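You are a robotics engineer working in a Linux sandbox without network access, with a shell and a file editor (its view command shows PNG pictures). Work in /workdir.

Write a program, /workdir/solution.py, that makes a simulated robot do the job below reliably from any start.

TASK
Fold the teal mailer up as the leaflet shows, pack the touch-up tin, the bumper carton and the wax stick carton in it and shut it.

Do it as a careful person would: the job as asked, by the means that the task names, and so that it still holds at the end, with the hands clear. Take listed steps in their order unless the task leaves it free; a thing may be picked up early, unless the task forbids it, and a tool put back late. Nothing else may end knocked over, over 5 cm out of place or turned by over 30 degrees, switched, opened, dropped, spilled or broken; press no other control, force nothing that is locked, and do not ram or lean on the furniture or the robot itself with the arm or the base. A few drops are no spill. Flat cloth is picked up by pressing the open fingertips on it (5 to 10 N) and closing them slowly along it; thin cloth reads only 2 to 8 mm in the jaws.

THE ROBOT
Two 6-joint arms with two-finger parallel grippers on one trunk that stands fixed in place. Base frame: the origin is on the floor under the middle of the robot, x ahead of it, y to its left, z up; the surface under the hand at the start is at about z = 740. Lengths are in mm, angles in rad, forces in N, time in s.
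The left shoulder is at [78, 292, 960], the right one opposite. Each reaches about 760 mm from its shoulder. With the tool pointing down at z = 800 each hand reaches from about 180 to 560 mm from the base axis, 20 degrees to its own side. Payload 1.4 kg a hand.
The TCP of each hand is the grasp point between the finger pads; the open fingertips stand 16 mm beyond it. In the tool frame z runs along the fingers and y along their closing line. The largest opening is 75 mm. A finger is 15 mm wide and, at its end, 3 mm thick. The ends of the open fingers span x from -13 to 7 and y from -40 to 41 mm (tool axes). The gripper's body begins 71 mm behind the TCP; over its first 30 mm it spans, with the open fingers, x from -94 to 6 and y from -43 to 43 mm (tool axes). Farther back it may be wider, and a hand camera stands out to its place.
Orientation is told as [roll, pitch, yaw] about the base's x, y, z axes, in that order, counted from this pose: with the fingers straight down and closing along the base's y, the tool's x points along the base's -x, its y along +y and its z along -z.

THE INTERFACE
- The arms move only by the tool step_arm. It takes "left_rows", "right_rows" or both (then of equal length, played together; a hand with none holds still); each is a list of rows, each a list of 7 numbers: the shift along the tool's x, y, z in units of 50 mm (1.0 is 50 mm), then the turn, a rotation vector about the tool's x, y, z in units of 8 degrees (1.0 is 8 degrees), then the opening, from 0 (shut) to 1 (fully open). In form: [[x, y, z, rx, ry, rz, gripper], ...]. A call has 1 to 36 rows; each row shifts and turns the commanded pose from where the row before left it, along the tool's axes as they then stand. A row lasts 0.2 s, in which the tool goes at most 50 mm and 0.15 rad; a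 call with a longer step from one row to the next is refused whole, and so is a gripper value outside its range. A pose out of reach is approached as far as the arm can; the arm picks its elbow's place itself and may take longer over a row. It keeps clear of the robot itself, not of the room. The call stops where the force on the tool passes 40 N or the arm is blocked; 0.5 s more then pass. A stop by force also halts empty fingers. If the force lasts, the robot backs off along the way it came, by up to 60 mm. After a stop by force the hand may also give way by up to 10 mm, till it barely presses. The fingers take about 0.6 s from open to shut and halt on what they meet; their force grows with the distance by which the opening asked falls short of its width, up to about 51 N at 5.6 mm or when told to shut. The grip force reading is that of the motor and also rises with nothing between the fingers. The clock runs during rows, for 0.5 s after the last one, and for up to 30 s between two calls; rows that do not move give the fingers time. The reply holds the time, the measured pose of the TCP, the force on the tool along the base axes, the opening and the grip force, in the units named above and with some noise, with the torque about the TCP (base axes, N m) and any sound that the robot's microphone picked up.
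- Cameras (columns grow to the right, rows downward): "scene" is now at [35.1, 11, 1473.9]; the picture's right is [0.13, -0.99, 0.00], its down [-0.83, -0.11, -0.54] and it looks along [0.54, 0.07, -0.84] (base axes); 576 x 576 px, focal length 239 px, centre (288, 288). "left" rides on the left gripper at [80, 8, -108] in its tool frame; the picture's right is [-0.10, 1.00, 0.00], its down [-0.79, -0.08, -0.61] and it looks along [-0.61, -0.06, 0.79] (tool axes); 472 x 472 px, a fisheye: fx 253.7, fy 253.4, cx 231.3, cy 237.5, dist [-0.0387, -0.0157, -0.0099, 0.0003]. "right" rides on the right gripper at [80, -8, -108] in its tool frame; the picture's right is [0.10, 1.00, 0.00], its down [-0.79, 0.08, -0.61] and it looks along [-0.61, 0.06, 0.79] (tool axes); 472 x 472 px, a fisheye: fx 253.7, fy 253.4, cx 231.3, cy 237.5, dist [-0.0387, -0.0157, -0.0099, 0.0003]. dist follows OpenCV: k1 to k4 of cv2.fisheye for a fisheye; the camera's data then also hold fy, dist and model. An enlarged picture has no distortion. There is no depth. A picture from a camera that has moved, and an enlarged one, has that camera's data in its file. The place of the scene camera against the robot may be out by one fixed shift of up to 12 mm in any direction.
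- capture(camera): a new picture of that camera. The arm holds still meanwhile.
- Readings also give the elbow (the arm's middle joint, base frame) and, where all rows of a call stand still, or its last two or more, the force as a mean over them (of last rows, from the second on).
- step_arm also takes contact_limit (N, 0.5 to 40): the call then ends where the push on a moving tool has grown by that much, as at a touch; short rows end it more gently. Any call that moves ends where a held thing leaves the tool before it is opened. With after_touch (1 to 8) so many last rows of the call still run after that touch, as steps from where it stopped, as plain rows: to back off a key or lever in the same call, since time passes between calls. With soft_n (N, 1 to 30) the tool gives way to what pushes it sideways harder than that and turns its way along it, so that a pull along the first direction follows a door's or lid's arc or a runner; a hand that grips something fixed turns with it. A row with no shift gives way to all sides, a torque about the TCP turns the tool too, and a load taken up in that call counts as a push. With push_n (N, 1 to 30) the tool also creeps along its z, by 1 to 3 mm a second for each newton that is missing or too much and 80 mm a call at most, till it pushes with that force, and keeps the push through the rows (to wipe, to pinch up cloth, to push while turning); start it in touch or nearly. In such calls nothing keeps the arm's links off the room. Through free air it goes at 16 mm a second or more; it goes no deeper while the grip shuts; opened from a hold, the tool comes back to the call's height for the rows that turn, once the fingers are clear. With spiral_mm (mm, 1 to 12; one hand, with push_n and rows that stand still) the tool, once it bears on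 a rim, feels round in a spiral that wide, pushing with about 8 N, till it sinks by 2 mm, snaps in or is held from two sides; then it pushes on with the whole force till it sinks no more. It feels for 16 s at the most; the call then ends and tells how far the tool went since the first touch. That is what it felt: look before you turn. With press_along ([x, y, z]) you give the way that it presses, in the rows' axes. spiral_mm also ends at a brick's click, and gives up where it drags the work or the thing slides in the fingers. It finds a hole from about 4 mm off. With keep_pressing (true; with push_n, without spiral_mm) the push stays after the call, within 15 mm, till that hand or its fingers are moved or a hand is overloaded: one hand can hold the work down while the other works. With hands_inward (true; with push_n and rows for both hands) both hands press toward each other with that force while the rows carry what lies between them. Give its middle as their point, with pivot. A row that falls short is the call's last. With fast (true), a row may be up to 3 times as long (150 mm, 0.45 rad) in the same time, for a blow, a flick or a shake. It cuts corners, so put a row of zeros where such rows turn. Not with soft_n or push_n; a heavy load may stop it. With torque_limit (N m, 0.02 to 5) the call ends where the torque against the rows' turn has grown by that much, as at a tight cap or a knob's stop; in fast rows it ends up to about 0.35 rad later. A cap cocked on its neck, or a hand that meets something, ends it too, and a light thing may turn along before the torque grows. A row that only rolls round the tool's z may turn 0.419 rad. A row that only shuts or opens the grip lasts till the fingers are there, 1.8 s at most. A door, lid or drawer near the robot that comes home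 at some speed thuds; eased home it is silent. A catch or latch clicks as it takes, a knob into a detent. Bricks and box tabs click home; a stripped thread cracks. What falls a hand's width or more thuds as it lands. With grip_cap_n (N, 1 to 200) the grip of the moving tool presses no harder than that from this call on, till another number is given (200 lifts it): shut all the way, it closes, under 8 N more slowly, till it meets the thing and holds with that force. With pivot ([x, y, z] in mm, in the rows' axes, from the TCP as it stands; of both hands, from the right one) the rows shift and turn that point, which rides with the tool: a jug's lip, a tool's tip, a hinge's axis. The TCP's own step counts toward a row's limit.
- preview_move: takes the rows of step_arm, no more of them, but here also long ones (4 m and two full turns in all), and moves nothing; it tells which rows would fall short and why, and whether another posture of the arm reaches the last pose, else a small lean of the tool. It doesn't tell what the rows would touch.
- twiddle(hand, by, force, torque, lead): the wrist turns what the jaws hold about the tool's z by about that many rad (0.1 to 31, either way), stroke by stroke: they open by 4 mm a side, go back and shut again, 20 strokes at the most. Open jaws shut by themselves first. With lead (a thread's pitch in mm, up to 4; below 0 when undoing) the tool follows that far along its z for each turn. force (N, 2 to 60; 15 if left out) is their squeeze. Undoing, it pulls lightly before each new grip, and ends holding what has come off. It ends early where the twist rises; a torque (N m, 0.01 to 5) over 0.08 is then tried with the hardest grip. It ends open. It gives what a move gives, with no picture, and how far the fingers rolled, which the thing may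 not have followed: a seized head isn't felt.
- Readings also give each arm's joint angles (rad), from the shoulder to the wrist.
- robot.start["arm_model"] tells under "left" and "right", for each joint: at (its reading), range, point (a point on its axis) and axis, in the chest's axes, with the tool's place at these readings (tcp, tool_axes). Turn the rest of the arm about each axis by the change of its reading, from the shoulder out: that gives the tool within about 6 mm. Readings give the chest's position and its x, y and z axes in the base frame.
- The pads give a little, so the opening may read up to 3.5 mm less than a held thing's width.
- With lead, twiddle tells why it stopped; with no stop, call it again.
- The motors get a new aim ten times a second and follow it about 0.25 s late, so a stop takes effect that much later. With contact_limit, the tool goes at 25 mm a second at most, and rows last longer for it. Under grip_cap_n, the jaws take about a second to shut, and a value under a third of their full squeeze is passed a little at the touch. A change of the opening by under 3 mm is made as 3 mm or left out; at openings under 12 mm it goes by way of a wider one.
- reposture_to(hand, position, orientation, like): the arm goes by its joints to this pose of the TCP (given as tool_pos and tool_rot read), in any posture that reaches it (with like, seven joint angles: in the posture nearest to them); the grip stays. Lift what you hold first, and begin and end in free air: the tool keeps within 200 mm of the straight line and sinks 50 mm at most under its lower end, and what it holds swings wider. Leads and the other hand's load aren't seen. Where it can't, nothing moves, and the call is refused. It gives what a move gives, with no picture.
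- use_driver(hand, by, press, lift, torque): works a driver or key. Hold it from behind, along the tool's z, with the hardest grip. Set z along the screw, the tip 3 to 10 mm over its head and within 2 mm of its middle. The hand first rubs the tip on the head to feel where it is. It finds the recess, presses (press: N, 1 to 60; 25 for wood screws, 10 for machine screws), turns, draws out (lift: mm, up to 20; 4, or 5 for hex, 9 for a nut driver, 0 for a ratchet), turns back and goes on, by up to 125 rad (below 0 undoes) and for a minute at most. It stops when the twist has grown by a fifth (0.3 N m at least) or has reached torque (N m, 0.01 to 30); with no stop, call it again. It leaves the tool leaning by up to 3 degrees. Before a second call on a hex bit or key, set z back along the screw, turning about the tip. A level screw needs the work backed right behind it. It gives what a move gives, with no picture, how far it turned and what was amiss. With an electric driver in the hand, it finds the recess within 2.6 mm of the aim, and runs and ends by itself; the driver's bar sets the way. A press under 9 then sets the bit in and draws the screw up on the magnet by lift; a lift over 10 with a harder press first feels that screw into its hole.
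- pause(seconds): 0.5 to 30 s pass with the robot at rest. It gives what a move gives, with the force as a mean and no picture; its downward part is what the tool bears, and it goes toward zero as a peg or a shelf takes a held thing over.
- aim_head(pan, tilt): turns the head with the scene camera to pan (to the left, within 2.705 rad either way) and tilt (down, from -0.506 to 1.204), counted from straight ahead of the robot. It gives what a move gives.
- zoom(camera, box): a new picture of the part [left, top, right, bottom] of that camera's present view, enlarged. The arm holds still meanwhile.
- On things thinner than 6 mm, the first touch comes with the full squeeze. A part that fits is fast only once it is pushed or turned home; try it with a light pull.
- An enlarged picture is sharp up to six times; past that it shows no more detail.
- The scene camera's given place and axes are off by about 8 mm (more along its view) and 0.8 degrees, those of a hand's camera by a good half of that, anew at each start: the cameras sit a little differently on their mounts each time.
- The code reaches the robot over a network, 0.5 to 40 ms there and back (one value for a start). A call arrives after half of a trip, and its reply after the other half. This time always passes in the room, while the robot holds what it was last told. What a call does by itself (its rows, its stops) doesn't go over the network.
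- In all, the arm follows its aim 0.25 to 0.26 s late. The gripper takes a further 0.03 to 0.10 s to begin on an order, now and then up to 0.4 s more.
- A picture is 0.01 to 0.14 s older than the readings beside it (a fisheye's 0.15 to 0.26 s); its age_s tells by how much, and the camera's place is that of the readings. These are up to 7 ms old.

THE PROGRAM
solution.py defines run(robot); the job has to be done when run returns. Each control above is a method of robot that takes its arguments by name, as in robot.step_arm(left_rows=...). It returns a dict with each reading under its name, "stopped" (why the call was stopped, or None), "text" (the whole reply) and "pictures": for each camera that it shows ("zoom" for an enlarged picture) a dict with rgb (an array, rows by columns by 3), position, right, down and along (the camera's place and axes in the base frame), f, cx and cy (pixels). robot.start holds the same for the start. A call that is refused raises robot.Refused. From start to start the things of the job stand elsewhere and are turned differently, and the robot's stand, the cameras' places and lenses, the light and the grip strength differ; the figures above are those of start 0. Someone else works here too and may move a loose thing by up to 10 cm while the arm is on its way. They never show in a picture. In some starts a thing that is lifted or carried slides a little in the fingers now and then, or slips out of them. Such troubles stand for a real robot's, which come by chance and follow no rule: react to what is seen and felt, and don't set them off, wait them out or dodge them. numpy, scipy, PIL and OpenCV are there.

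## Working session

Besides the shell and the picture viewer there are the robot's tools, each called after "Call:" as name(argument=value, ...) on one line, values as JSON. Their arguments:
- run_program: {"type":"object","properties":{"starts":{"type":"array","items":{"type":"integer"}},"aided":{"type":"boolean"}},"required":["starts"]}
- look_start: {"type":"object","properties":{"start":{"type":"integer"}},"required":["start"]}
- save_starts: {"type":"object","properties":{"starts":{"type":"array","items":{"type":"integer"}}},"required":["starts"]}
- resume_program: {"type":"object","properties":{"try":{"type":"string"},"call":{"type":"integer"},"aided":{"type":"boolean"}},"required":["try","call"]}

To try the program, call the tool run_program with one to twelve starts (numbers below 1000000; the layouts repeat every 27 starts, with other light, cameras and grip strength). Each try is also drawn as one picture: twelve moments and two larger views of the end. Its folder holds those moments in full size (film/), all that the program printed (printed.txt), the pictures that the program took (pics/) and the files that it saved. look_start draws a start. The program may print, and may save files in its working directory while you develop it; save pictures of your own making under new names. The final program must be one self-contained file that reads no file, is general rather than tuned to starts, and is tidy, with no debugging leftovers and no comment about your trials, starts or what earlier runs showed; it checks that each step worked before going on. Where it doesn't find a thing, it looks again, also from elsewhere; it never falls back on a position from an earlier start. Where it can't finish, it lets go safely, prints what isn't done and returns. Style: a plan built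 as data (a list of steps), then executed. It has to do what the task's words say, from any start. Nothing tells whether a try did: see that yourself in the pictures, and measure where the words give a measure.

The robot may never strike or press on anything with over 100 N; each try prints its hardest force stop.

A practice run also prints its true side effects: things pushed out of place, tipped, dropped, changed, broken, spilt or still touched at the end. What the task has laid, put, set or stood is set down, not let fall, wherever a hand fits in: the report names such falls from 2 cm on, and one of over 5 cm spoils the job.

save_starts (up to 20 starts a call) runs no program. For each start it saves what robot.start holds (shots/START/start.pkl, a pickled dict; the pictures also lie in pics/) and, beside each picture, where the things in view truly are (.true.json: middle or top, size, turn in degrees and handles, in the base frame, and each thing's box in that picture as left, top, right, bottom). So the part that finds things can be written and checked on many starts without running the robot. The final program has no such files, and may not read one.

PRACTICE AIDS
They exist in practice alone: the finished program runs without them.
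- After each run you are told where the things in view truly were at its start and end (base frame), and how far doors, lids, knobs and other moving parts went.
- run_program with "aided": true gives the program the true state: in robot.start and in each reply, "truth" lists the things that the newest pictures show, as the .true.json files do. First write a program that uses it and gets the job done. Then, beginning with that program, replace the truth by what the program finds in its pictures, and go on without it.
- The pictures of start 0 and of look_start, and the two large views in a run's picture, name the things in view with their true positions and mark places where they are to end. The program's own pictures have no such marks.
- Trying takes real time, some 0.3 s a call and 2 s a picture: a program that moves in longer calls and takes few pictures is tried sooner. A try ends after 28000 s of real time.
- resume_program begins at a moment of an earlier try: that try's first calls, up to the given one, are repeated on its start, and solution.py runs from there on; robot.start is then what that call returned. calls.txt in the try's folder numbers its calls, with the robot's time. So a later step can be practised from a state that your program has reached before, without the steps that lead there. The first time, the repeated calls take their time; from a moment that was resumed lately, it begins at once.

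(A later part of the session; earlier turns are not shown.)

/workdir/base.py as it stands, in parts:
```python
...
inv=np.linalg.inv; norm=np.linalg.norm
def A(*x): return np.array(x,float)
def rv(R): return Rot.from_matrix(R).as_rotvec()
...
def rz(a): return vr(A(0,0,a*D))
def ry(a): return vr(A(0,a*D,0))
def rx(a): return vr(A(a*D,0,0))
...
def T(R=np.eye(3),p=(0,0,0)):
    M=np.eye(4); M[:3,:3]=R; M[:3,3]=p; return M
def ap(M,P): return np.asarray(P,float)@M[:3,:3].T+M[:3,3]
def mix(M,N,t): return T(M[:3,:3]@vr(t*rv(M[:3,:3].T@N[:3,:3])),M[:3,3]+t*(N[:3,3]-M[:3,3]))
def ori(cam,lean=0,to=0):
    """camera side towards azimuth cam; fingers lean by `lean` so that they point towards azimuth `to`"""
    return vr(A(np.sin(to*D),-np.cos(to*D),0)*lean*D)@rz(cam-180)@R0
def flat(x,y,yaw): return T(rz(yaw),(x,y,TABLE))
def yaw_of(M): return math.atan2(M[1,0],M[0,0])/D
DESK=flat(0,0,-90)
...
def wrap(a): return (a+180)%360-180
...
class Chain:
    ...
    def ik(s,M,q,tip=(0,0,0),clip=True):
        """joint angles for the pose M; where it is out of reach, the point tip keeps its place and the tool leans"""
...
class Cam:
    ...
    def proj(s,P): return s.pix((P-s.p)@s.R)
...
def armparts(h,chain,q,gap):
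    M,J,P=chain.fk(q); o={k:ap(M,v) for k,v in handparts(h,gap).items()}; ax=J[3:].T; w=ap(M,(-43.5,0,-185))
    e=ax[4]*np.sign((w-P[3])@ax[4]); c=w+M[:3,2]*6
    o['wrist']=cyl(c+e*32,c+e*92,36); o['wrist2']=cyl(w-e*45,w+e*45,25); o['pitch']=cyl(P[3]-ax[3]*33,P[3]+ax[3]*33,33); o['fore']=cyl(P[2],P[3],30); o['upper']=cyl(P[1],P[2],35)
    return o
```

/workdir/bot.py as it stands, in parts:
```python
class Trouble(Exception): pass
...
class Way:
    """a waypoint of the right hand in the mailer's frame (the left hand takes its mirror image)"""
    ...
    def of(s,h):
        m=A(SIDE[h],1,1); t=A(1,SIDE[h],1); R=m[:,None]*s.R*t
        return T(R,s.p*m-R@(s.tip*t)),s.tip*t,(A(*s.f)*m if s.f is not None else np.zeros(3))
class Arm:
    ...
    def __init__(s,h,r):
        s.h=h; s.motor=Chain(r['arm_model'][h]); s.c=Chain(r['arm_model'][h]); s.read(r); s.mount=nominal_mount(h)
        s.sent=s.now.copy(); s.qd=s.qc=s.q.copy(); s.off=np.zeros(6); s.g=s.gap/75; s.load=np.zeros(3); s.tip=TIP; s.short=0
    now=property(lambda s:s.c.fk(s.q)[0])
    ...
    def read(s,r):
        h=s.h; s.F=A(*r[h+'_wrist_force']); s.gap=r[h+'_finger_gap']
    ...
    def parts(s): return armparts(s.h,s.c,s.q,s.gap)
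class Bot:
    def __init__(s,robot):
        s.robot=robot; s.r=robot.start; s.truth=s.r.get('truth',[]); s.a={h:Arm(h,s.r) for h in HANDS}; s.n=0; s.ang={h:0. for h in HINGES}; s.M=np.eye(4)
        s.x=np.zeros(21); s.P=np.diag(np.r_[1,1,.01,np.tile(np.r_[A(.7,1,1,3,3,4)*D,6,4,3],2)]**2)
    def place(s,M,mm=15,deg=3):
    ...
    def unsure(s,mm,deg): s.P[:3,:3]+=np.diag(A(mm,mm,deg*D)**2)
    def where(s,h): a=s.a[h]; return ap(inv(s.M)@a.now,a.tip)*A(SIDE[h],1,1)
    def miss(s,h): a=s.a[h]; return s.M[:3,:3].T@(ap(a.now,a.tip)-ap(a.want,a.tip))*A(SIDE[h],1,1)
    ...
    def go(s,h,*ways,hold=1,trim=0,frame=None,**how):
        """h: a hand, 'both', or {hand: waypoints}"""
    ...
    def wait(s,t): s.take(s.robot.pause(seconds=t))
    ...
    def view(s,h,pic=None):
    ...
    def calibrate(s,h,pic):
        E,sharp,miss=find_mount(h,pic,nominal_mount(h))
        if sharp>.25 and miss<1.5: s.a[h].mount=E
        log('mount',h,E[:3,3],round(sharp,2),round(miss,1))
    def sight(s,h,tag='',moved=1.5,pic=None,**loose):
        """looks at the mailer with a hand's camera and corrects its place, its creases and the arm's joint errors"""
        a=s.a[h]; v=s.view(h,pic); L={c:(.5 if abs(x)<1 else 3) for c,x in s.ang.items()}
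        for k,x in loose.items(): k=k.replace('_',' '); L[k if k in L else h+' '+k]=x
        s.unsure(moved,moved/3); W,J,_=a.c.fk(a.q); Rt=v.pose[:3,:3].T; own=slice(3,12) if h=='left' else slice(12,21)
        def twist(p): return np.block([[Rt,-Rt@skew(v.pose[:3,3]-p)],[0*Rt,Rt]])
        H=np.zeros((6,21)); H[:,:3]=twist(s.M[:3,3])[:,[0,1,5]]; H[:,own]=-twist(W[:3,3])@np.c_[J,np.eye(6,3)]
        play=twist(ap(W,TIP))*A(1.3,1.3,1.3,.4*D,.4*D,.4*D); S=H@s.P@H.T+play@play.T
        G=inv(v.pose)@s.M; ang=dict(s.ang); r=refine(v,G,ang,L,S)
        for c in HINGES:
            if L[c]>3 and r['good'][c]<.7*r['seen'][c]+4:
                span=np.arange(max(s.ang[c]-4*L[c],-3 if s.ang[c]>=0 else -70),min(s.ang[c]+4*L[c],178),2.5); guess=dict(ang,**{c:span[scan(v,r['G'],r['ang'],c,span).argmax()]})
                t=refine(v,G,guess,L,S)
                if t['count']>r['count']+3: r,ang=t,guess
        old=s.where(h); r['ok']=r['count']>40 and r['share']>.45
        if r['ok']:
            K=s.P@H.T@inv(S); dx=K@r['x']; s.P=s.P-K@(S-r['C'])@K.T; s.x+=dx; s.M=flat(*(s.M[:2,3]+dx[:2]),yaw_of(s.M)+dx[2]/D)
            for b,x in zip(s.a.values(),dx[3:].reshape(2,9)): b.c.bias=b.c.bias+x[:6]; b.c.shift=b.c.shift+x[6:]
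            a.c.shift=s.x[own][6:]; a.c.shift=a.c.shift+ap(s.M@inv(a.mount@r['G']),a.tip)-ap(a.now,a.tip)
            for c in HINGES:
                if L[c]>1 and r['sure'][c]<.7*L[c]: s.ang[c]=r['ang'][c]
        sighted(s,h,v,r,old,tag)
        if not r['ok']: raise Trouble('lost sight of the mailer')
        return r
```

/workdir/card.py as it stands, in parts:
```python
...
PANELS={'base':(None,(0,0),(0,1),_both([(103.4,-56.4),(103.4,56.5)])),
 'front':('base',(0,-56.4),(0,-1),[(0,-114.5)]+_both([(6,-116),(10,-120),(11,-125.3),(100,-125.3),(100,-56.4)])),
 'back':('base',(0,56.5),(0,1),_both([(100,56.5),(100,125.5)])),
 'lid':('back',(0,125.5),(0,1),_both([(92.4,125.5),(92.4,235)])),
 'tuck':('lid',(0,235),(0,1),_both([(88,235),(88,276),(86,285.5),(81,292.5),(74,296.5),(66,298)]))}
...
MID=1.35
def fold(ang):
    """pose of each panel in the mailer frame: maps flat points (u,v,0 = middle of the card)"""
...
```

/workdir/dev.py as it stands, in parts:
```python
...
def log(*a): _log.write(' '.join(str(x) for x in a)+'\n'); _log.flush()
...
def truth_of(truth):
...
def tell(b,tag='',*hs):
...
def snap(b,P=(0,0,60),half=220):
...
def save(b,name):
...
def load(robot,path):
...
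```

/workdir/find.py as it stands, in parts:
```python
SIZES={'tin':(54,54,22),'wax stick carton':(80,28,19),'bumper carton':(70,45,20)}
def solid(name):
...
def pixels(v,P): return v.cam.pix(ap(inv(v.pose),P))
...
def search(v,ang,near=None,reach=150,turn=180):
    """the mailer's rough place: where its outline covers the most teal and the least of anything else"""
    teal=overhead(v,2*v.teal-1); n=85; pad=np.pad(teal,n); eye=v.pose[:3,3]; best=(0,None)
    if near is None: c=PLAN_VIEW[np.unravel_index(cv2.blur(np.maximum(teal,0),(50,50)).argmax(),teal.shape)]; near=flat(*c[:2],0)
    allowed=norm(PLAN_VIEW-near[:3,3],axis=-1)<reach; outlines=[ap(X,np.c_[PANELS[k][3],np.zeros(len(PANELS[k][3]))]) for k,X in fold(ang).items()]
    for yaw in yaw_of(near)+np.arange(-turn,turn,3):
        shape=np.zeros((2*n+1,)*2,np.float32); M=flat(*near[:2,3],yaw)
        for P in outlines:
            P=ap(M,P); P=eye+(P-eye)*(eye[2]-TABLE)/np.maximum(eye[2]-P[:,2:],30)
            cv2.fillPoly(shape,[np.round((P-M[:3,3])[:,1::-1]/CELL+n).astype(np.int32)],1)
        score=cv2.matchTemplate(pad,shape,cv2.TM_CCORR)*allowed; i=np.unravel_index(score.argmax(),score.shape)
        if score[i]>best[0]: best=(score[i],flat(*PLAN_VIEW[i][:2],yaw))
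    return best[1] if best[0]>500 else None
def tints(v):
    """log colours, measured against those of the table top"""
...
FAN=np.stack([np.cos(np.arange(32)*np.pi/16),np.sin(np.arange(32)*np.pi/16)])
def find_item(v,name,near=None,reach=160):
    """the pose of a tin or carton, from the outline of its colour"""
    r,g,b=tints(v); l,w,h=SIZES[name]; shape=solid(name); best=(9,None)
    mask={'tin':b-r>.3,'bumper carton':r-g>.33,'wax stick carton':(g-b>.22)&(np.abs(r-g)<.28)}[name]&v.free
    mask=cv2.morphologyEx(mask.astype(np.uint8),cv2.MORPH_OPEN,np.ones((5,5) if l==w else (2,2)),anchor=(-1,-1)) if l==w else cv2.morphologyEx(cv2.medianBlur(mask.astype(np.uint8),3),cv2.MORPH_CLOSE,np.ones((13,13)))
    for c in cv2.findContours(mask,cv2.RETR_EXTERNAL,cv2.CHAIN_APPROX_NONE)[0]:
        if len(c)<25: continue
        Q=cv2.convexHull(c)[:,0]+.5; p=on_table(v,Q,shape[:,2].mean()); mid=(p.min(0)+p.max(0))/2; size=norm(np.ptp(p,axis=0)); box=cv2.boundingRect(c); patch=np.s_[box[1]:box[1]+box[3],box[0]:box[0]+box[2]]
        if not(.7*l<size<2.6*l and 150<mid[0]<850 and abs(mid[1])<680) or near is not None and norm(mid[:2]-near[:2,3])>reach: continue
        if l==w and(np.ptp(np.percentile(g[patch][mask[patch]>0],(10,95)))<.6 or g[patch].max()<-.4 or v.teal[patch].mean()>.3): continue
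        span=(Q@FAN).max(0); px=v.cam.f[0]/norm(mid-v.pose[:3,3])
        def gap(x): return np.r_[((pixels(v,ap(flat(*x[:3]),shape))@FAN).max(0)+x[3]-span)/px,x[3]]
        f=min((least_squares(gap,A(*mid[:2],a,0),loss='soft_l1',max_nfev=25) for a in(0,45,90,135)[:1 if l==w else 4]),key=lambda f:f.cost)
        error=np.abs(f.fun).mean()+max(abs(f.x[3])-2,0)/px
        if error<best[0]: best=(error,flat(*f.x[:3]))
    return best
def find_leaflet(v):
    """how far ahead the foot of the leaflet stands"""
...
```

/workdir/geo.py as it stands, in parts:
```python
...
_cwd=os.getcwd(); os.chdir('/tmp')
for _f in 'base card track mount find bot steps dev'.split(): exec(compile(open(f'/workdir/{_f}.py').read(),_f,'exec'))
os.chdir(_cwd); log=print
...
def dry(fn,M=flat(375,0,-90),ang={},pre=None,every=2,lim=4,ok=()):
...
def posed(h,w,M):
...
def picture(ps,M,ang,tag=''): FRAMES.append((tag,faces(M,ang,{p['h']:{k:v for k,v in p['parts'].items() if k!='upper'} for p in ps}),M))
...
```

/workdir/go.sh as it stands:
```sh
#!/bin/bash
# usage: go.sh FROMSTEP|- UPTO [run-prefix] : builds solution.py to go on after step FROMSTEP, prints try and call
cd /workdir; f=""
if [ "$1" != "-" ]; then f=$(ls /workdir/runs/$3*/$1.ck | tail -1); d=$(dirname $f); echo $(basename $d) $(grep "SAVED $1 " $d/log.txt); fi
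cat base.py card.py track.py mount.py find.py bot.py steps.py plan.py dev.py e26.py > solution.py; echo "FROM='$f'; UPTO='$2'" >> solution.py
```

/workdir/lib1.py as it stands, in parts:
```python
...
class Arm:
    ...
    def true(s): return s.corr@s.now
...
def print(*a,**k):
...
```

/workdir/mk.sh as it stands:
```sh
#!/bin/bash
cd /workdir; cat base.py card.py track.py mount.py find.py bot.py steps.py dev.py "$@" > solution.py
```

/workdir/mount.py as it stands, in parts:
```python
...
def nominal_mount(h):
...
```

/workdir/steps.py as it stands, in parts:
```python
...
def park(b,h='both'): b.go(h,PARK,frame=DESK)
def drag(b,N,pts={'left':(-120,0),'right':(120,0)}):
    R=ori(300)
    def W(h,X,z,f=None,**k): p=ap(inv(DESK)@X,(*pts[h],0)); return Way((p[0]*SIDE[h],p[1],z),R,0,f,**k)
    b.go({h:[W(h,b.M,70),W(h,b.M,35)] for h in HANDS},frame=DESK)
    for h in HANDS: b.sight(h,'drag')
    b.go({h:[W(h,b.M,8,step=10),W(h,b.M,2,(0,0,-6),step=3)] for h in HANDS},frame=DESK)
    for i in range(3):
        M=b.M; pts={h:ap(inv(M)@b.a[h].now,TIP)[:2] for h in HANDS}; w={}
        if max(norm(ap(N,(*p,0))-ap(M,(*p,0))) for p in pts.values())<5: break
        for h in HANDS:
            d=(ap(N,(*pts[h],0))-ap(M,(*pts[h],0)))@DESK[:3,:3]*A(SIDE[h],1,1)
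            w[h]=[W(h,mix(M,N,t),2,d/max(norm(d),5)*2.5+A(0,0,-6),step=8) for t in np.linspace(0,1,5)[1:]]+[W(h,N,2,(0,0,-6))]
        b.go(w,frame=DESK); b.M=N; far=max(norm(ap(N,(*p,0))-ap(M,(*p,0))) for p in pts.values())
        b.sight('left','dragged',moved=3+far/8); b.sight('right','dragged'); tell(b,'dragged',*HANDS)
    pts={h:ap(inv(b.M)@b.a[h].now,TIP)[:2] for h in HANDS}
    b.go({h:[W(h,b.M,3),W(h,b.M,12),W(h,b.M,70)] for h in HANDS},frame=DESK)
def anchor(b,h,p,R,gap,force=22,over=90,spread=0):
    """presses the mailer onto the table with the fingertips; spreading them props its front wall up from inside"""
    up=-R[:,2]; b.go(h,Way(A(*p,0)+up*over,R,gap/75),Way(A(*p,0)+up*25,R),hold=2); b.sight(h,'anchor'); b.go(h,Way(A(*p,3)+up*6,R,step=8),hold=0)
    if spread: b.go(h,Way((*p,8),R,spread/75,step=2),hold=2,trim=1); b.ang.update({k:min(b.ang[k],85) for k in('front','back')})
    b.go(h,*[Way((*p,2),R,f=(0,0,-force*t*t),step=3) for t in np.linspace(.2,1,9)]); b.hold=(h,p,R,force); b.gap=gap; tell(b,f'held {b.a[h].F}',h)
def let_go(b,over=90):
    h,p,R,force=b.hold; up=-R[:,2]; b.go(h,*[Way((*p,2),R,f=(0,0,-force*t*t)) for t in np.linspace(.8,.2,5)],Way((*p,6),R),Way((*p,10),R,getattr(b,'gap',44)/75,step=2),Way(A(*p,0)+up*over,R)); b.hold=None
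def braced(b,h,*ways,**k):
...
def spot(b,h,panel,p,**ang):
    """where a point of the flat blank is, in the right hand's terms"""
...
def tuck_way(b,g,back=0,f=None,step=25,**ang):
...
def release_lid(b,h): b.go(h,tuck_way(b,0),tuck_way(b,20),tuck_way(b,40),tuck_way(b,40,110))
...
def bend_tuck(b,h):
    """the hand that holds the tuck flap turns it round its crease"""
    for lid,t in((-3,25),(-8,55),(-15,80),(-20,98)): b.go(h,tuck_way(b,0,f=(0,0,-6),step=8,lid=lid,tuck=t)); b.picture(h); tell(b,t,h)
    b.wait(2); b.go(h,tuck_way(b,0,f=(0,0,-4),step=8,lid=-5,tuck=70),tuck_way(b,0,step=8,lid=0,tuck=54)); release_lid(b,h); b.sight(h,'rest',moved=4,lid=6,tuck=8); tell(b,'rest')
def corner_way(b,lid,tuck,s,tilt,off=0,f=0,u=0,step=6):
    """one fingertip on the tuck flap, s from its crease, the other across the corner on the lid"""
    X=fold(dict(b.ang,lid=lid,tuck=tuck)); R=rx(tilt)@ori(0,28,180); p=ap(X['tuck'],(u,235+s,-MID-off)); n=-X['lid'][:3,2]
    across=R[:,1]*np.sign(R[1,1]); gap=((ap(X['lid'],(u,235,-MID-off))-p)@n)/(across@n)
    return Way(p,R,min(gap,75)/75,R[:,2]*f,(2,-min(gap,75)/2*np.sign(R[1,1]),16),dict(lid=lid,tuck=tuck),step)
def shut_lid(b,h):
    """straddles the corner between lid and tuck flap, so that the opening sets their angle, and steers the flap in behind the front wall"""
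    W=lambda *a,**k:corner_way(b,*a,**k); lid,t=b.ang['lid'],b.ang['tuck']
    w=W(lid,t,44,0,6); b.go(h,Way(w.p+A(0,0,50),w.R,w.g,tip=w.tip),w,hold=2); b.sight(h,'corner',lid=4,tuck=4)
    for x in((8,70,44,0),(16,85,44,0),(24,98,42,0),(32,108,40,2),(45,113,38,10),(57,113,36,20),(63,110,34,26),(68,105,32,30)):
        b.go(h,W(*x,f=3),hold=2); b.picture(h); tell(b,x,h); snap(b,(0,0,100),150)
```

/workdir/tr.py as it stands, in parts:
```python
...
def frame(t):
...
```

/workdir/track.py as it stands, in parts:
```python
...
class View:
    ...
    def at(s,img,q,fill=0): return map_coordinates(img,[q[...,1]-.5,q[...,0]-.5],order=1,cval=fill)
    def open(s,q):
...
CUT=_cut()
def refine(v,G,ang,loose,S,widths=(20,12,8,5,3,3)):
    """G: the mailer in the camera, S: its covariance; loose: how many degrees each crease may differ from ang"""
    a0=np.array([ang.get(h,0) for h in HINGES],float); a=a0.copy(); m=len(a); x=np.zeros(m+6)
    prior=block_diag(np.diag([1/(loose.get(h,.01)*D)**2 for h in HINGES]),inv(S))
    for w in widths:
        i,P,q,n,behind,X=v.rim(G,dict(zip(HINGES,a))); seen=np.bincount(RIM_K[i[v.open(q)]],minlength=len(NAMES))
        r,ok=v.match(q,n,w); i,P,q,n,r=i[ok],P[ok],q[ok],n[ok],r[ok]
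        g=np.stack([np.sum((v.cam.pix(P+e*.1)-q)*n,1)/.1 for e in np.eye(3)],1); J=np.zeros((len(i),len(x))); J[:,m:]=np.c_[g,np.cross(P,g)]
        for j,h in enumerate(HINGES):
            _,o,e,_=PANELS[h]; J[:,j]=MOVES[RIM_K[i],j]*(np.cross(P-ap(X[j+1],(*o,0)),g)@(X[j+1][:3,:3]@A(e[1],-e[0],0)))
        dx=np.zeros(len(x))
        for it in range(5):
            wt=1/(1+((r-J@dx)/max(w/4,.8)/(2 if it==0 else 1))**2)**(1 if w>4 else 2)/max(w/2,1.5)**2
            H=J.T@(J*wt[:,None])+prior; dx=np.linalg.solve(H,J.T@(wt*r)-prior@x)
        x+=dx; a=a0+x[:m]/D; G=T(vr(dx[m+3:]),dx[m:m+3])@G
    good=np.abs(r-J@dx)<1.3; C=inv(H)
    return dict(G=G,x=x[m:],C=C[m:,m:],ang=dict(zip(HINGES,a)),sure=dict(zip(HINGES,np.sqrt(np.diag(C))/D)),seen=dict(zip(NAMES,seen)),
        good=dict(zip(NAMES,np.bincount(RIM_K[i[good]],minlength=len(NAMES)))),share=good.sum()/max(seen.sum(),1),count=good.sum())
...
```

View /tmp/a.png

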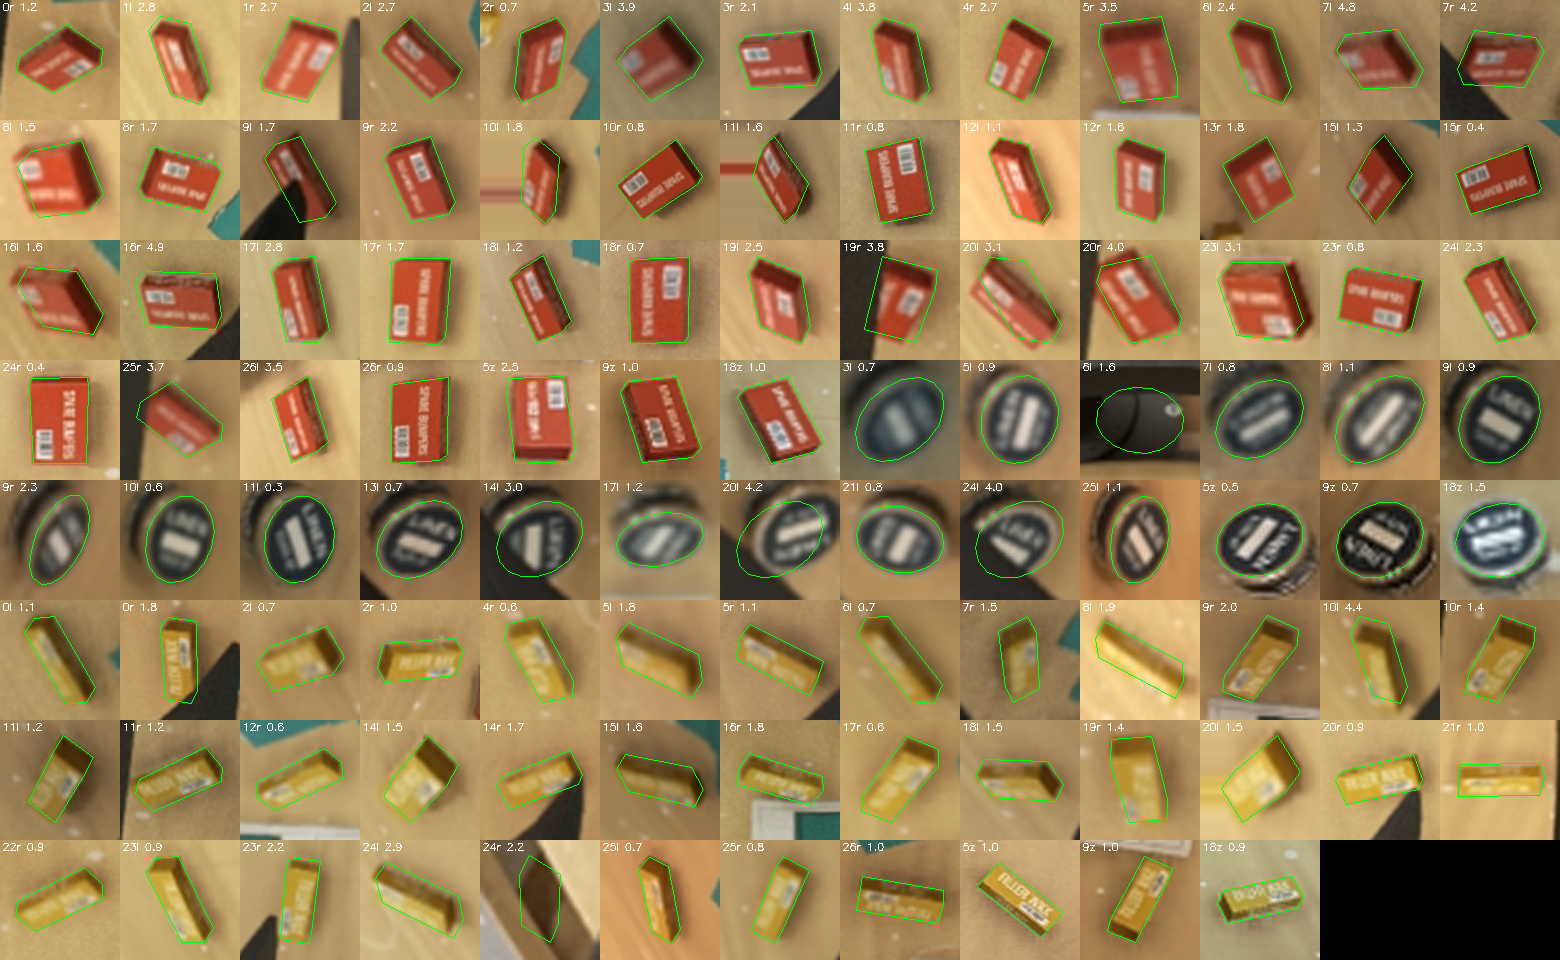

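```bash
cd /workdir; python3 - <<'E'
s=open('find.py').read()
s=s.replace("        span=(Q@FAN).max(0);","        ring=(Q.mean(0)+1.7*(c[:,0]-Q.mean(0))); wood=(np.abs(v.at(b-r,ring,9))<.25)&(v.at(g,ring)>-.9)\n        if near is None and wood.mean()<.4: continue\n        span=(Q@FAN).max(0);")
s=s.replace("    return best\n","    log('find',name,round(best[0],1),best[1] is not None and (best[1][:2,3],round(yaw_of(best[1])))); found(v,name,best[1])\n    return best[1] if best[0]<4 else None\n")
open('find.py','w').write(s)
s=open('track.py').read()
s=s.replace("def refine(v,G,ang,loose,S,widths=(20,12,8,5,3,3)):","def refine(v,G,ang,loose,S,start=None,widths=(20,12,8,5,3,3)):")
s=s.replace("    for w in widths:\n","    if start is not None: d=start@inv(G); x[m:]=np.r_[d[:3,3],rv(d[:3,:3])]; G=start\n    for w in widths:\n")
open('track.py','w').write(s)
s=open('bot.py').read()
s=s.replace("moved=1.5,pic=None,**loose):","moved=1.5,pic=None,wide=False,**loose):")
s=s.replace("r=refine(v,G,ang,L,S)\n","r=refine(v,G,ang,L,S); start=None\n        if wide and (X:=search(v,ang,s.M,80,15)) is not None:\n            t=refine(v,G,ang,L,S,inv(v.pose)@X)\n            if t['count']>r['count']: r,start=t,inv(v.pose)@X\n")
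s=s.replace("t=refine(v,G,guess,L,S)","t=refine(v,G,guess,L,S,start)")
s=s.replace("s.M=np.eye(4)\n","s.M=None; s.hold=None; s.items={}; s.packed=set(); s.clicks=0; s.foot=None\n")
s=s.replace("s.mount=nominal_mount(h)\n","s.mount=nominal_mount(h); s.calibrated=False\n").replace("s.a[h].mount=E\n","s.a[h].mount=E; s.a[h].calibrated=True\n")
s=s.replace("    def where(s,h): a=s.a[h]; return ap(inv(s.M)@","    def where(s,h): a=s.a[h]; return ap(inv(s.M)@")
s+='''    def posed(s,h,way,frame):
        """the parts of the arm at a waypoint, or None if it is out of reach or too near the robot's stand"""
        a=s.a[h]; N,tip,_=way.of(h); q,e=a.c.ik(frame@N,a.home,tip); P=np.vstack([V for k,V in armparts(h,a.c,q,75).items() if k!='upper'])
        return P if e<1 and not((P[:,0]<197)&(P[:,2]<920)).any() else None
'''
s=s.replace("s.qd=s.qc=s.q.copy();","s.home=s.qd=s.qc=s.q.copy();")
open('bot.py','w').write(s)

s=open('steps.py').read()
a=s.index("def drag("); e=s.index("def anchor(")
s=s[:a]+s[e:]
s=s.replace("b.hold=(h,p,R,force); b.gap=gap;","b.hold=(h,p,R,force); b.gap=gap; b.over=over;").replace("def let_go(b,over=90):\n    h,p,R,force=b.hold;","def let_go(b,over=None):\n    h,p,R,force=b.hold; over=over or b.over;")
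a=s.index("    for lid,t in((-3,25)"); e=s.index("def corner_way")
s=s[:a]+'''    for lid,t in((3,25),(4,55),(4,75),(4,88)): b.go(h,tuck_way(b,0,f=(0,0,-6),step=8,lid=lid,tuck=t)); b.picture(h); tell(b,t,h)
    b.wait(2); b.go(h,tuck_way(b,0,f=(0,0,-4),step=8,lid=4,tuck=65),tuck_way(b,0,step=8,lid=3,tuck=48)); release_lid(b,h); b.sight(h,'rest',moved=4,lid=6,tuck=8); tell(b,'rest')
'''+s[e:]
a=s.index("    for x in((8,70,44,0)")
s=s[:a]+'''    for x in((8,70,44,0),(16,85,44,0),(24,98,42,0),(32,108,40,2),(45,112,38,10),(57,112,35,20),(63,110,32,26),(68,108,31,30)):
        b.go(h,W(*x,f=3 if x[0]<50 else 5.5),hold=2); b.picture(h); tell(b,x,h)
    snap(b,(0,0,100),150)
    def L(lid,tilt,gap,f,off=0):
        R=rx(tilt)@ori(0,28,180); X=fold(dict(b.ang,lid=lid))['lid']
        return Way(ap(X,(0,200,-MID-off)),R,gap/75,X[:3,2]*f,(2,gap/2*np.sign(R[1,1]),16),dict(lid=lid),5)
    b.go(h,L(66,25,50,5),L(68,15,70,5),hold=2); b.picture(h); tell(b,'opened',h)
    for lid,f in((76,6),(84,6),(90,6),(92,7)): b.go(h,L(lid,5,70,f),hold=3); b.picture(h); tell(b,lid,h)
    b.wait(3); b.go(h,L(90,5,70,4),L(90,5,70,0),L(90,5,70,0,10),L(90,5,70,0,60),hold=3); b.picture(h); tell(b,'off',h); snap(b,(0,0,70),150)
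'''
open('steps.py','w').write(s)
open('dev.py','a').write('''
def found(v,name,X):
    im=v.rgb.copy()
    if X is not None: cv2.polylines(im,[cv2.convexHull(pixels(v,ap(X,solid(name))).astype(np.int32))],True,(0,255,0))
    found.n=getattr(found,'n',0)+1; Image.fromarray(im).save(f'f{found.n:03d}.png'); pickle.dump((v.cam.pic,v.pose,v.free,name),open(f'f{found.n:03d}.pkl','wb'))
def items_now(b,tag=''): log(f'[{b.n}]',tag,*[f"{t['name'][:3]}{[int(x) for x in t['centre']]}{t['yaw']:.0f}"+(f" tilt{t['tilt']}" if t.get('tilt') else '') for t in b.truth if t['name'][:3] in('tou','bum','wax')])
''')
E
cat > things.py <<'E'
ASIDE=Way((430,210,210),ori(270,10,60)); SHOULDER={h:A(60,-300*SIDE[h]) for h in HANDS}
OUTLINE=np.array([(*p,0) for _,_,_,P in PANELS.values() for p in P])
def survey(b,turn=0):
    """looks over the table from the head, with both arms out of the way"""
    b.go('both',(ASIDE,Way((330,300,330),ori(270,45,90)))[turn%2],frame=DESK,hold=3); b.n+=1
    u,v=Cam(b.robot.start['pictures']['scene']).proj(A(450,0,TABLE)); w=190+30*min(turn,1)
    r=b.robot.zoom(camera='scene',box=[float(np.clip(x,0,576)) for x in(u-w,v-w,u+w,v+w)]); b.truth=r.get('truth',b.truth); items_now(b,'survey')
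    return View(r['pictures']['zoom'],[V for a in b.a.values() for V in a.parts().values()])
def locate(b):
    """finds the mailer, the things still to be packed and the leaflet, wherever they are"""
    wanted=[k for k in SIZES if k not in b.packed]; M=None; b.items={}
    for turn in range(3):
        v=survey(b,turn); M=search(v,b.ang,b.M) if M is None else M; b.foot=b.foot or find_leaflet(v)
        b.items.update({k:X for k in wanted if k not in b.items and (X:=find_item(v,k)) is not None})
        if M is not None and len(b.items)==len(wanted): break
    if M is None: raise Trouble('the mailer is not to be seen')
    b.place(M,15,2); b.foot=b.foot or ap(M,OUTLINE)[:,0].max()+20
    b.go({h:[Way((max(200-SIDE[h]*M[1,3],140),np.clip(M[0,3]-70,260,380),180),ori(320,8,140),1)] for h in HANDS},frame=DESK,hold=3)
    for h in HANDS:
        pic=b.picture(h)
        if not b.a[h].calibrated: b.calibrate(h,pic)
        b.sight(h,'locate',pic=pic,wide=True); b.sight(h,'locate',pic=pic)
    tell(b,f'located {b.M[:2,3]} {yaw_of(b.M):.0f} foot {b.foot}')
def route(b,N):
    """the poses through which the flat blank slides to N without touching the leaflet"""
    n=math.ceil(max(norm(N[:2,3]-b.M[:2,3])/20,abs(wrap(yaw_of(N)-yaw_of(b.M)))/5,2)); poses=[mix(b.M,N,t) for t in np.linspace(0,1,n+1)]
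    for X in poses[1:-1]: X[0,3]-=max(ap(X,OUTLINE)[:,0].max()-b.foot+10,0)*(b.ang['back']<20)
    return poses
FLAT_SPOTS=A(*[(u*s,v,0) for s in(1,-1) for u,v in[(u,v) for u in(40,85,130,160,200,225) for v in(-30,0,30)]+[(u,v) for u in(30,70) for v in(-95,90,150,200,260)]+[(120,185),(125,90),(125,-85)]])
SIDE_SPOTS=A(*[(u*s,v,0) for s in(1,-1) for u in(200,220) for v in(-25,0,25)])
def tow_spots(poses,spots,edge):
    """two points of the card on which the hands can bear all along the way"""
    P=np.array([ap(X,spots)[:,:2] for X in poses]); cost={}
    for h in HANDS:
        r=norm(P-SHOULDER[h],axis=2); cost[h]=np.where(((P[...,0]>edge)&(r<460)&(r>230)).all(0),norm(P-A(370,-150*SIDE[h]),axis=2).max(0),np.inf)
    C=np.where((P[:,:,None,1]-P[:,None,:,1]).min(0)>260,cost['left'][:,None]+cost['right'],np.inf)
    return dict(zip(HANDS,spots[list(np.unravel_index(C.argmin(),C.shape))])) if C.min()<np.inf else None
def drag(b,N,spots):
    """two fingertips bear on the card and slide it over the table"""
    edge=np.clip(ap(b.M,OUTLINE)[:,0].min()+10,270,315)
    def W(h,X,z,f=None,**k): p=ap(inv(DESK)@X,pts[h]); return Way((p[0]*SIDE[h],p[1],z),ori(315),0,f,**k)
    for leg in range(9):
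        if norm(b.M[:2,3]-N[:2,3])<9 and abs(wrap(yaw_of(b.M)-yaw_of(N)))<2.5: return
        poses=route(b,N)
        while (pts:=tow_spots(poses,spots,edge)) is None:
            if len(poses)<3: raise Trouble('the hands find no hold on the card')
            poses.pop()
        b.go({h:[W(h,b.M,70),W(h,b.M,35)] for h in HANDS},frame=DESK,hold=2)
        for h in HANDS: b.sight(h,'drag')
        b.go({h:[W(h,b.M,8,step=10),W(h,b.M,2,(0,0,-6),step=3)] for h in HANDS},frame=DESK); ways={h:[] for h in HANDS}; far=0
        for h in HANDS:
            for X,Y in itertools.pairwise(poses):
                d=(ap(Y,pts[h])-ap(X,pts[h]))@DESK[:3,:3]*A(SIDE[h],1,1); far+=norm(d)/2; ways[h].append(W(h,Y,2,d/max(norm(d),2)*2.5+A(0,0,-6),step=8))
            ways[h]+=[W(h,Y,2,(0,0,-6)),W(h,Y,3),W(h,Y,12),W(h,Y,70)]
        b.go(ways,frame=DESK,hold=2); b.M=Y; b.sight('left','dragged',moved=3+far/8,wide=True); b.sight('right','dragged'); tell(b,f'dragged {len(poses)} {pts["left"][:2]} {pts["right"][:2]}')
    raise Trouble('the card does not follow the fingers')
def first_place(b): return flat(np.clip(b.foot-325,285,328),0,-90)
def work_place(b): return flat(np.clip(b.foot-215,392,408),0,-90)
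WORK_ZONE=A(*[(x,y*s) for s in(1,-1) for x,y in((150,385),(440,385),(560,215),(640,110))])
def intrusion(p,zones): return max(0,*[cv2.pointPolygonTest(cv2.convexHull(Z[:,:2].astype(np.float32)),(float(p[0]),float(p[1])),True)+60 for Z in zones])
def hand_for(b,name): return 'left' if b.items[name][1,3]>(-60 if name=='tin' else 60) else 'right'
def bearing(h,p): return math.atan2(*(p[:2]-SHOULDER[h])[::-1])/D
def facing(p,azimuth): return flat(*p[:2],azimuth-90)
def item_way(z,lean,gap=None,back=0,**k): return Way((0,4-back,z),ori(270,lean,90),None if gap is None else gap/75,**k)
def fits(b,h,F,lean,z=5):
    """whether the hand can come down at F, clear of the robot and of the standing mailer"""
    for up in(z,75):
        P=b.posed(h,item_way(up,lean,back=up/4),F)
        if P is None or b.ang['back']>20 and (np.abs(ap(inv(b.M),P)-A(0,20,150))<A(175,100,180)).all(1).any(): return False
    return True
def grasp_for(b,h,name,leans):
    X=b.items[name]; radial=bearing(h,X[:2,3]); turns=(0,25,-25,50,-50) if name=='tin' else sorted(wrap(yaw_of(X)-radial+A(0,180)),key=abs)
    return next(((F,lean) for lean in leans for t in turns if abs(t)<105 and fits(b,h,F:=facing(X[:2,3],radial+t),lean)),None)
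def glance(b,h,name,F,lean,z):
    """looks at a thing from over the place where it was last seen; true if it is still there"""
    b.go(h,item_way(z,lean,75,z/4),frame=F,hold=3); X=find_item(b.view(h),name,b.items[name]); items_now(b,'glance')
    if X is None: raise Trouble(f'the {name} is gone from its place')
    old,b.items[name]=b.items[name],X; turn=0 if name=='tin' else (yaw_of(X)-yaw_of(F))%180-90
    return flat(*X[:2,3],yaw_of(F)+turn) if norm(X[:2,3]-old[:2,3])<35 and abs(turn)<20 else None
def holding(b,h,name): return abs(b.a[h].gap-SIZES[name][1]+2)<6
def pick(b,h,name,F,lean):
    """takes a thing by its width and lifts it a little; false if it has moved meanwhile"""
    b.go(h,item_way(130,lean,75,50),frame=F,hold=0)
    for z in(75,38):
        if (F:=glance(b,h,name,F,lean,z)) is None: return False
    wide=min(SIZES[name][1]+26,75); b.go(h,item_way(30,lean,wide,step=10),item_way(5,lean,step=8),frame=F,hold=2,trim=1)
    b.go(h,item_way(5,lean,0),frame=F,hold=7,grip_cap_n=25); b.go(h,item_way(45,lean,step=10),frame=F,hold=2); b.picture(h); items_now(b,f'picked gap {b.a[h].gap}')
    if not holding(b,h,name): raise Trouble(f'the {name} is not in the fingers')
    return True
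def free_spot(b,h,name,zones,lean,z=5):
    """the nearest place on the table that is out of the way and within reach"""
    p=b.items[name][:2,3]; others=[X[:2,3] for k,X in b.items.items() if k!=name]; blank=[ap(b.M,OUTLINE)]
    def cost(q):
        near=min([norm(p+(q-p)*t-o)*(1 if t==1 else 1.4 if z>10 else 9) for o in others for t in(.25,.5,.75,1)],default=999)
        return norm(q-p)+20*(intrusion(q,zones+blank)+2*max(110-near,0))+3*max(norm(q-SHOULDER[h])-(450 if z>10 else 520),0)
    spots=[A(x,-SIDE[h]*y) for x in np.arange(370,min(b.foot-65,600),20) for y in np.arange(260,461,20)]
    return next((F for q in sorted(spots,key=cost) if fits(b,h,F:=facing(q,bearing(h,q)),lean,z)),None)
def shift(b,name,zones):
    """moves a thing to a free place: carried if the fingers can get round it, else slid under a fingertip"""
    h=hand_for(b,name); p=b.items[name][:2,3]; height=SIZES[name][2]
    if grasp:=grasp_for(b,h,name,(30,15,0,42,-15)):
        F,lean=grasp; spot=free_spot(b,h,name,zones,lean); log('carry',name,lean,spot is not None and spot[:2,3])
        if spot is None: raise Trouble(f'there is no free place for the {name}')
        if not pick(b,h,name,F,lean): return
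        b.go(h,item_way(45,lean,step=18),item_way(4,lean,step=6),frame=spot,hold=2); wide=min(SIZES[name][1]+20,75)
        if not holding(b,h,name): raise Trouble(f'the {name} slipped from the fingers')
        b.go(h,item_way(4,lean,wide),frame=spot,hold=3,grip_cap_n=200); b.go(h,item_way(40,lean,back=10,step=12),frame=spot,hold=0); b.items[name]=spot@T(rz(90))
    else:
        F=facing(p,bearing(h,p)); lean=next((a for a in(30,40,48,55) if fits(b,h,F,a,height)),55); spot=free_spot(b,h,name,zones,30,height); log('tow',name,lean,spot is not None and spot[:2,3])
        if spot is None: raise Trouble(f'there is no free place for the {name}')
        b.go(h,item_way(130,lean,75,80),frame=F,hold=0)
        for z in(75,45): glance(b,h,name,F,lean,z); X=b.items[name]; F=facing(X[:2,3],yaw_of(F)+90)
        pull=(spot[:3,3]-F[:3,3])/norm(spot[:3,3]-F[:3,3])*2+A(0,0,-6); sided=lambda G:pull@G[:3,:3]*A(SIDE[h],1,1)
        b.go(h,item_way(height+15,lean,16,4),item_way(height+5,lean,back=4,step=5),item_way(height,lean,back=4,f=(0,0,-6),step=2),frame=F,hold=2)
        b.go(h,item_way(height,lean,back=4,f=sided(F)),frame=F,hold=0); b.go(h,item_way(height,30,back=4,f=sided(spot),step=10),item_way(height+1,30,back=4),item_way(height+25,30,back=4),frame=spot); b.items[name]=spot@inv(F)@X; lean=30
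    glance(b,h,name,spot,lean,75); b.go(h,item_way(130,lean,back=50),frame=spot,hold=0)
def clear(b,zones):
    """moves whatever lies in these zones out of them; true if anything was moved"""
    for n in range(8):
        name=max(b.items,key=lambda k:intrusion(b.items[k][:2,3],zones),default=None)
        if name is None or intrusion(b.items[name][:2,3],zones)<15: return n>0
        h=hand_for(b,name); b.go(OTHER[h],ASIDE,frame=DESK,hold=0); shift(b,name,zones+[WORK_ZONE])
    raise Trouble(f'the {name} stays in the way')
def square_up(b):
    if clear(b,[ap(X,OUTLINE) for X in route(b,first_place(b))[1:]]): locate(b)
    drag(b,first_place(b),FLAT_SPOTS)
def make_room(b):
    if clear(b,[WORK_ZONE]): locate(b)
def bring_forward(b): drag(b,work_place(b),SIDE_SPOTS)
PACK_LEAN=31
def pack(b,name,u,push=0):
    """sets a thing down on the floor of the box, u to the side of its middle, and nudges it that much farther out"""
    for attempt in range(5):
        if name not in b.items: raise Trouble(f'the {name} is not to be seen')
        h=hand_for(b,name); grasp=grasp_for(b,h,name,(PACK_LEAN,))
        if grasp is None: shift(b,name,[WORK_ZONE])
        elif pick(b,h,name,*grasp): break
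    else: raise Trouble(f'the {name} cannot be taken')
    R=ori(270,PACK_LEAN,90); out=np.sign(u*SIDE[h]); u*=SIDE[h]; wide=SIZES[name][1]+9
    b.go(h,Way((215,-20,45),R,step=18),Way((190,-20,100),R),Way((u,0,100),R,step=18),hold=3); b.sight(h,'box'); items_now(b,f'over {b.a[h].gap}')
    if not holding(b,h,name): raise Trouble(f'the {name} slipped from the fingers')
    b.go(h,Way((u,7,90),R),Way((u,7,35),R,step=10),trim=1); b.go(h,Way((u,7,6),R,step=6),hold=2); b.go(h,Way((u,7,6),R,wide/75),hold=3,grip_cap_n=200); b.picture(h); items_now(b,'set'); tell(b,'set',h)
    if push:
        tip=(2,-out*wide/2,16); b.go(h,*[Way((u+out*(x-wide/2),7,z),ry(-out*t)@R,tip=tip,step=4) for x,z,t in((0,7,6),(push+5,7,12),(push,8,12),(0,32,6))]); b.picture(h); items_now(b,'pushed')
    b.go(h,Way((u,5,35),R),Way((u,0,100),R),Way((u*.5,-10,110),R,1),hold=2); X=find_item(b.view(h),name,b.M@T(p=(u*SIDE[h],4,0)),60); items_now(b,'packed'); tell(b,'packed')
    if X is not None and (np.abs(ap(inv(b.M),X[:3,3])[:2])<A(85,40)).all(): b.packed.add(name); del b.items[name]
E
cat > plan.py <<'E'
READY=Way((230,-30,190),ori(300,30,180))
def bent(**least): return lambda b:all(b.ang[k.replace('_',' ')]>=x for k,x in least.items())
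def always(b): return True
def inside(name): return lambda b:name in b.packed
def ear_hold(h): return (anchor,h,(50,0),ori(0,26,180),30,22,90,75)
LEFT_ROLL=(anchor,'right',(60,-18),ori(0,17,172),0,22,110); RIGHT_ROLL=(anchor,'left',(55,-18),ori(0,17,172),0,22,110); SIDE_HOLD=(anchor,'left',(210,0),ori(300),50)
EARS={h:ear_hold(OTHER[h]) for h in HANDS}
PLAN=[
 ('find',None,(locate,),always),
 ('drag1',None,(square_up,),always),
 ('room',None,(make_room,),always),
 ('wing',(anchor,'left',(105,186),ori(270,15,90),50),(lift,'right',('wing',),(152.5,186),20,50),always),
 ('raise',(anchor,'left',(60,0),ori(0,38,115),0),(raise_back,'right',108),bent(back=35)),
 ('drag2',None,(bring_forward,),always),
 ('back',SIDE_HOLD,(crease_back,'right'),bent(back=78)),
 ('lean',SIDE_HOLD,(lean_lid,'right'),always),
 ('frontlift',(anchor,'left',(42,-8),ori(345,36,175),0,23,130),(lift,'right',('front',),(72,-125.3),26,68,1,10,12,40,27),always),
 ('front',(anchor,'left',(174,2),ori(0,35,180),44,26,110),(crease_front,'right'),bent(front=78)),
 ('rbear',EARS['right'],(fold_ear,'right','back'),bent(right_back_ear=70)),
 ('rfear',EARS['right'],(fold_ear,'right','front'),bent(right_front_ear=70)),
 ('lbear',EARS['left'],(fold_ear,'left','back'),bent(left_back_ear=70)),
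 ('lfear',EARS['left'],(fold_ear,'left','front'),bent(left_front_ear=70)),
 ('leftlift',LEFT_ROLL,(lift,'left',('outer','top','inner'),(247.5,-5),14,56,-1,24),always),
 ('sback',LEFT_ROLL,(straighten,'left','back',89),always),
 ('sfront',LEFT_ROLL,(straighten,'left','front',90),always),
 ('leftroll',LEFT_ROLL,(roll_side,'left'),always),
 ('flatten',RIGHT_ROLL,(flatten_wing,'right'),always),
 ('rightlift',RIGHT_ROLL,(lift,'right',('outer','top','inner'),(247.5,-5),14,54,-1,24),always),
 ('rightroll',RIGHT_ROLL,(roll_side,'right'),always),
 ('refind',None,(locate,),always),
 ('tin',None,(pack,'tin',-40,13),inside('tin')),
 ('wax',None,(pack,'wax stick carton',52,12),inside('wax stick carton')),
 ('bumper',None,(pack,'bumper carton',12),inside('bumper carton')),
 ('leftwing',(hold_lid,'right'),(fold_wing,'left'),bent(left_wing=75)),
 ('rightwing',(hold_lid,'left'),(fold_wing,'right'),bent(right_wing=75)),
 ('tuck',(hold_lid,'left'),(bend_tuck,'left'),bent(tuck=30)),
 ('shut',None,(shut_lid,'right'),always),
]
def regroup(b):
    """ends the hold, if there is one, and brings both hands to their sides of the mailer"""
    if b.M is None: return
    if b.held: b.go(OTHER[b.held[1]],READY,hold=0); let_go(b) if b.hold else release_lid(b,b.held[1])
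    b.held=None; b.go('both',READY if abs(wrap(yaw_of(b.M)+90))<15 and abs(b.M[1,3])<60 else ASIDE,frame=b.M if abs(wrap(yaw_of(b.M)+90))<15 and abs(b.M[1,3])<60 else DESK,hold=0)
def perform(b,name,hold,work,done):
    if hold is None or b.held!=name_of(hold):
        if work[0] not in(locate,square_up,make_room) or b.held: regroup(b)
        if hold: hold[0](b,*hold[1:]); b.held=name_of(hold)
    work[0](b,*work[1:])
    if not done(b): raise Trouble('not done: '+name)
def name_of(hold): return (hold[0].__name__,hold[1],*hold[2:3])
E
cat > e26.py <<'E'
def main(robot):
    if FROM: b=load(robot,FROM)
    else:
        b=Bot(robot); b.held=None
        for h in HANDS: b.calibrate(h,robot.start['pictures'][h])
    on=not FROM
    for step in PLAN:
        name=step[0]
        if on:
            log('==',name); perform(b,*step); save(b,name)
            if name==UPTO: break
        on=on or FROM.endswith('/'+name+'.ck')
E
sed -i 's/steps.py plan.py/steps.py things.py plan.py/' go.sh; sed -i 's/steps.py dev.py/steps.py things.py plan.py dev.py/' mk.sh; sed -i "s/bot steps dev'/bot steps things plan dev'/" geo.py
cat > d18.py <<'E'
import geo; from geo import *
import json
feet=[838,830,674,750,698,634,726,698,774,626,670,610,754,782,770,722,698,742,642,774,690,758,742,702,714,670,630]
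geo.log=lambda *a:print('  ',*a); geo.items_now=lambda *a:None; geo.clearance=lambda *a:{}; geo.faces=lambda *a:None
for s in map(int,sys.argv[1:]) if sys.argv[1:] else range(27):
    Tr=json.load(open(f'shots/{s}/pics/000_scene.true.json'))['things']; print('START',s)
    def fn(b):
        b.foot=feet[s]; b.items={k:flat(*t['centre'][:2],t['yaw']) for k in SIZES for t in Tr if t['name'].endswith(k)}
        geo.find_item=lambda v,name,near,*a:near; geo.holding=lambda *a:True; b.view=lambda h:None; geo.locate=lambda b:b.go('both',Way((200,330,180),ori(320,8,140),1),frame=DESK)
        _t=geo.tell; b.sight=lambda *a,**k:None
        geo.locate(b); square_up(b); make_room(b); _t(b,'flat')
        b.M=work_place(b); b.ang['back']=88
        for k in SIZES:
            h=hand_for(b,k)
            if grasp_for(b,h,k,(31,)) is None: print('   later',k,b.items[k][:2,3]); shift(b,k,[WORK_ZONE]); print('    ->',grasp_for(b,h,k,(31,)) is not None)
    try: dry(fn,truth_of(Tr)[0],every=3)
    except Trouble as e: print('TROUBLE',e)
E
timeout 550 python3 d18.py 2>&1 | tr '\n' ' ' | sed 's/START/\n/g; s/ carton//g; s/ stick//g; s/  */ /g; s/\. / /g; s/\.\]/]/g' | cut -c1-420
```

```text
things:113: RuntimeWarning: invalid value encountered in divide 
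numpy/linalg/_linalg.py:2431: RuntimeWarning: invalid value encountered in det r = _umath_linalg.det(a, signature=signature) 
 0 carry wax 30 [ 550 -340] carry bumper 42 [ 550 -460] flat r:far=690 
 1 carry bumper 30 [ 490 -420] carry tin 30 [570 320] flat l:far=612 later wax [ 714 -113] tow wax 55 [ 570 -320] -> True end r:far=719 
 2 carry bumper 30 [ 570 -320] carry wax 30 [ 490 -420] dragged 10 [-70 90] [225 30] r:far=612 
 3 carry bumper 30 [ 510 -400] later wax [ 569 -295] carry wax 0 [ 410 -460] UNREACH right 5 [ 0.3 63.7 29 85 89 65.5] -> True end r:far=655 r:J4=3 
 4 carry wax 30 [ 570 -320] dragged 6 [-85 30] [200 0] r:far=612 carry bumper 30 [ 490 -420] 
 5 carry bumper 30 [ 550 -340] carry wax 30 [ 470 -440] dragged 9 [-70 90] [200 -30] r:far=602 
 6 carry tin 30 [550 340] carry bumper 30 [ 530 -380] 
 7 carry wax 30 [ 590 -280] carry bumper 30 [ 530 -380] dragged 10 [-85 0] [225 0] r:far=648 
 8 carry bumper 30 [ 530 -380] 
 9 carry wax 30 [ 550 -340] dragged 5 [-125 90] [200 30] r:far=621 carry bumper 30 [ 470 -440] carry tin 30 [390 460] 
 10 carry bumper 30 [ 370 -460] carry wax 30 [ 590 -280] flat r:far=655 
 11 carry bumper -15 [ 370 -460] carry tin 30 [370 460] carry wax 30 [ 530 -380] 
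 12 tow wax 40 [ 590 -280] dragged 6 [-130 30] [125 -85] r:far=681 carry bumper 30 [ 530 -380] later tin [694 330] carry tin 42 [570 320] -> True later wax [ 590 -280] tow wax 30 [ 590 -280] Traceback (most recent call last): File "/workdir/d18.py", line 16, in <module> try: dry(fn,truth_of(Tr)[0],every=3) ~~~^^^^^^^^^^^^^^^^^^^^^^^^^^^^ File "/workdir/geo.py", line 94, in dry planned=check; fn(b); tell_(b,'end'); re
```

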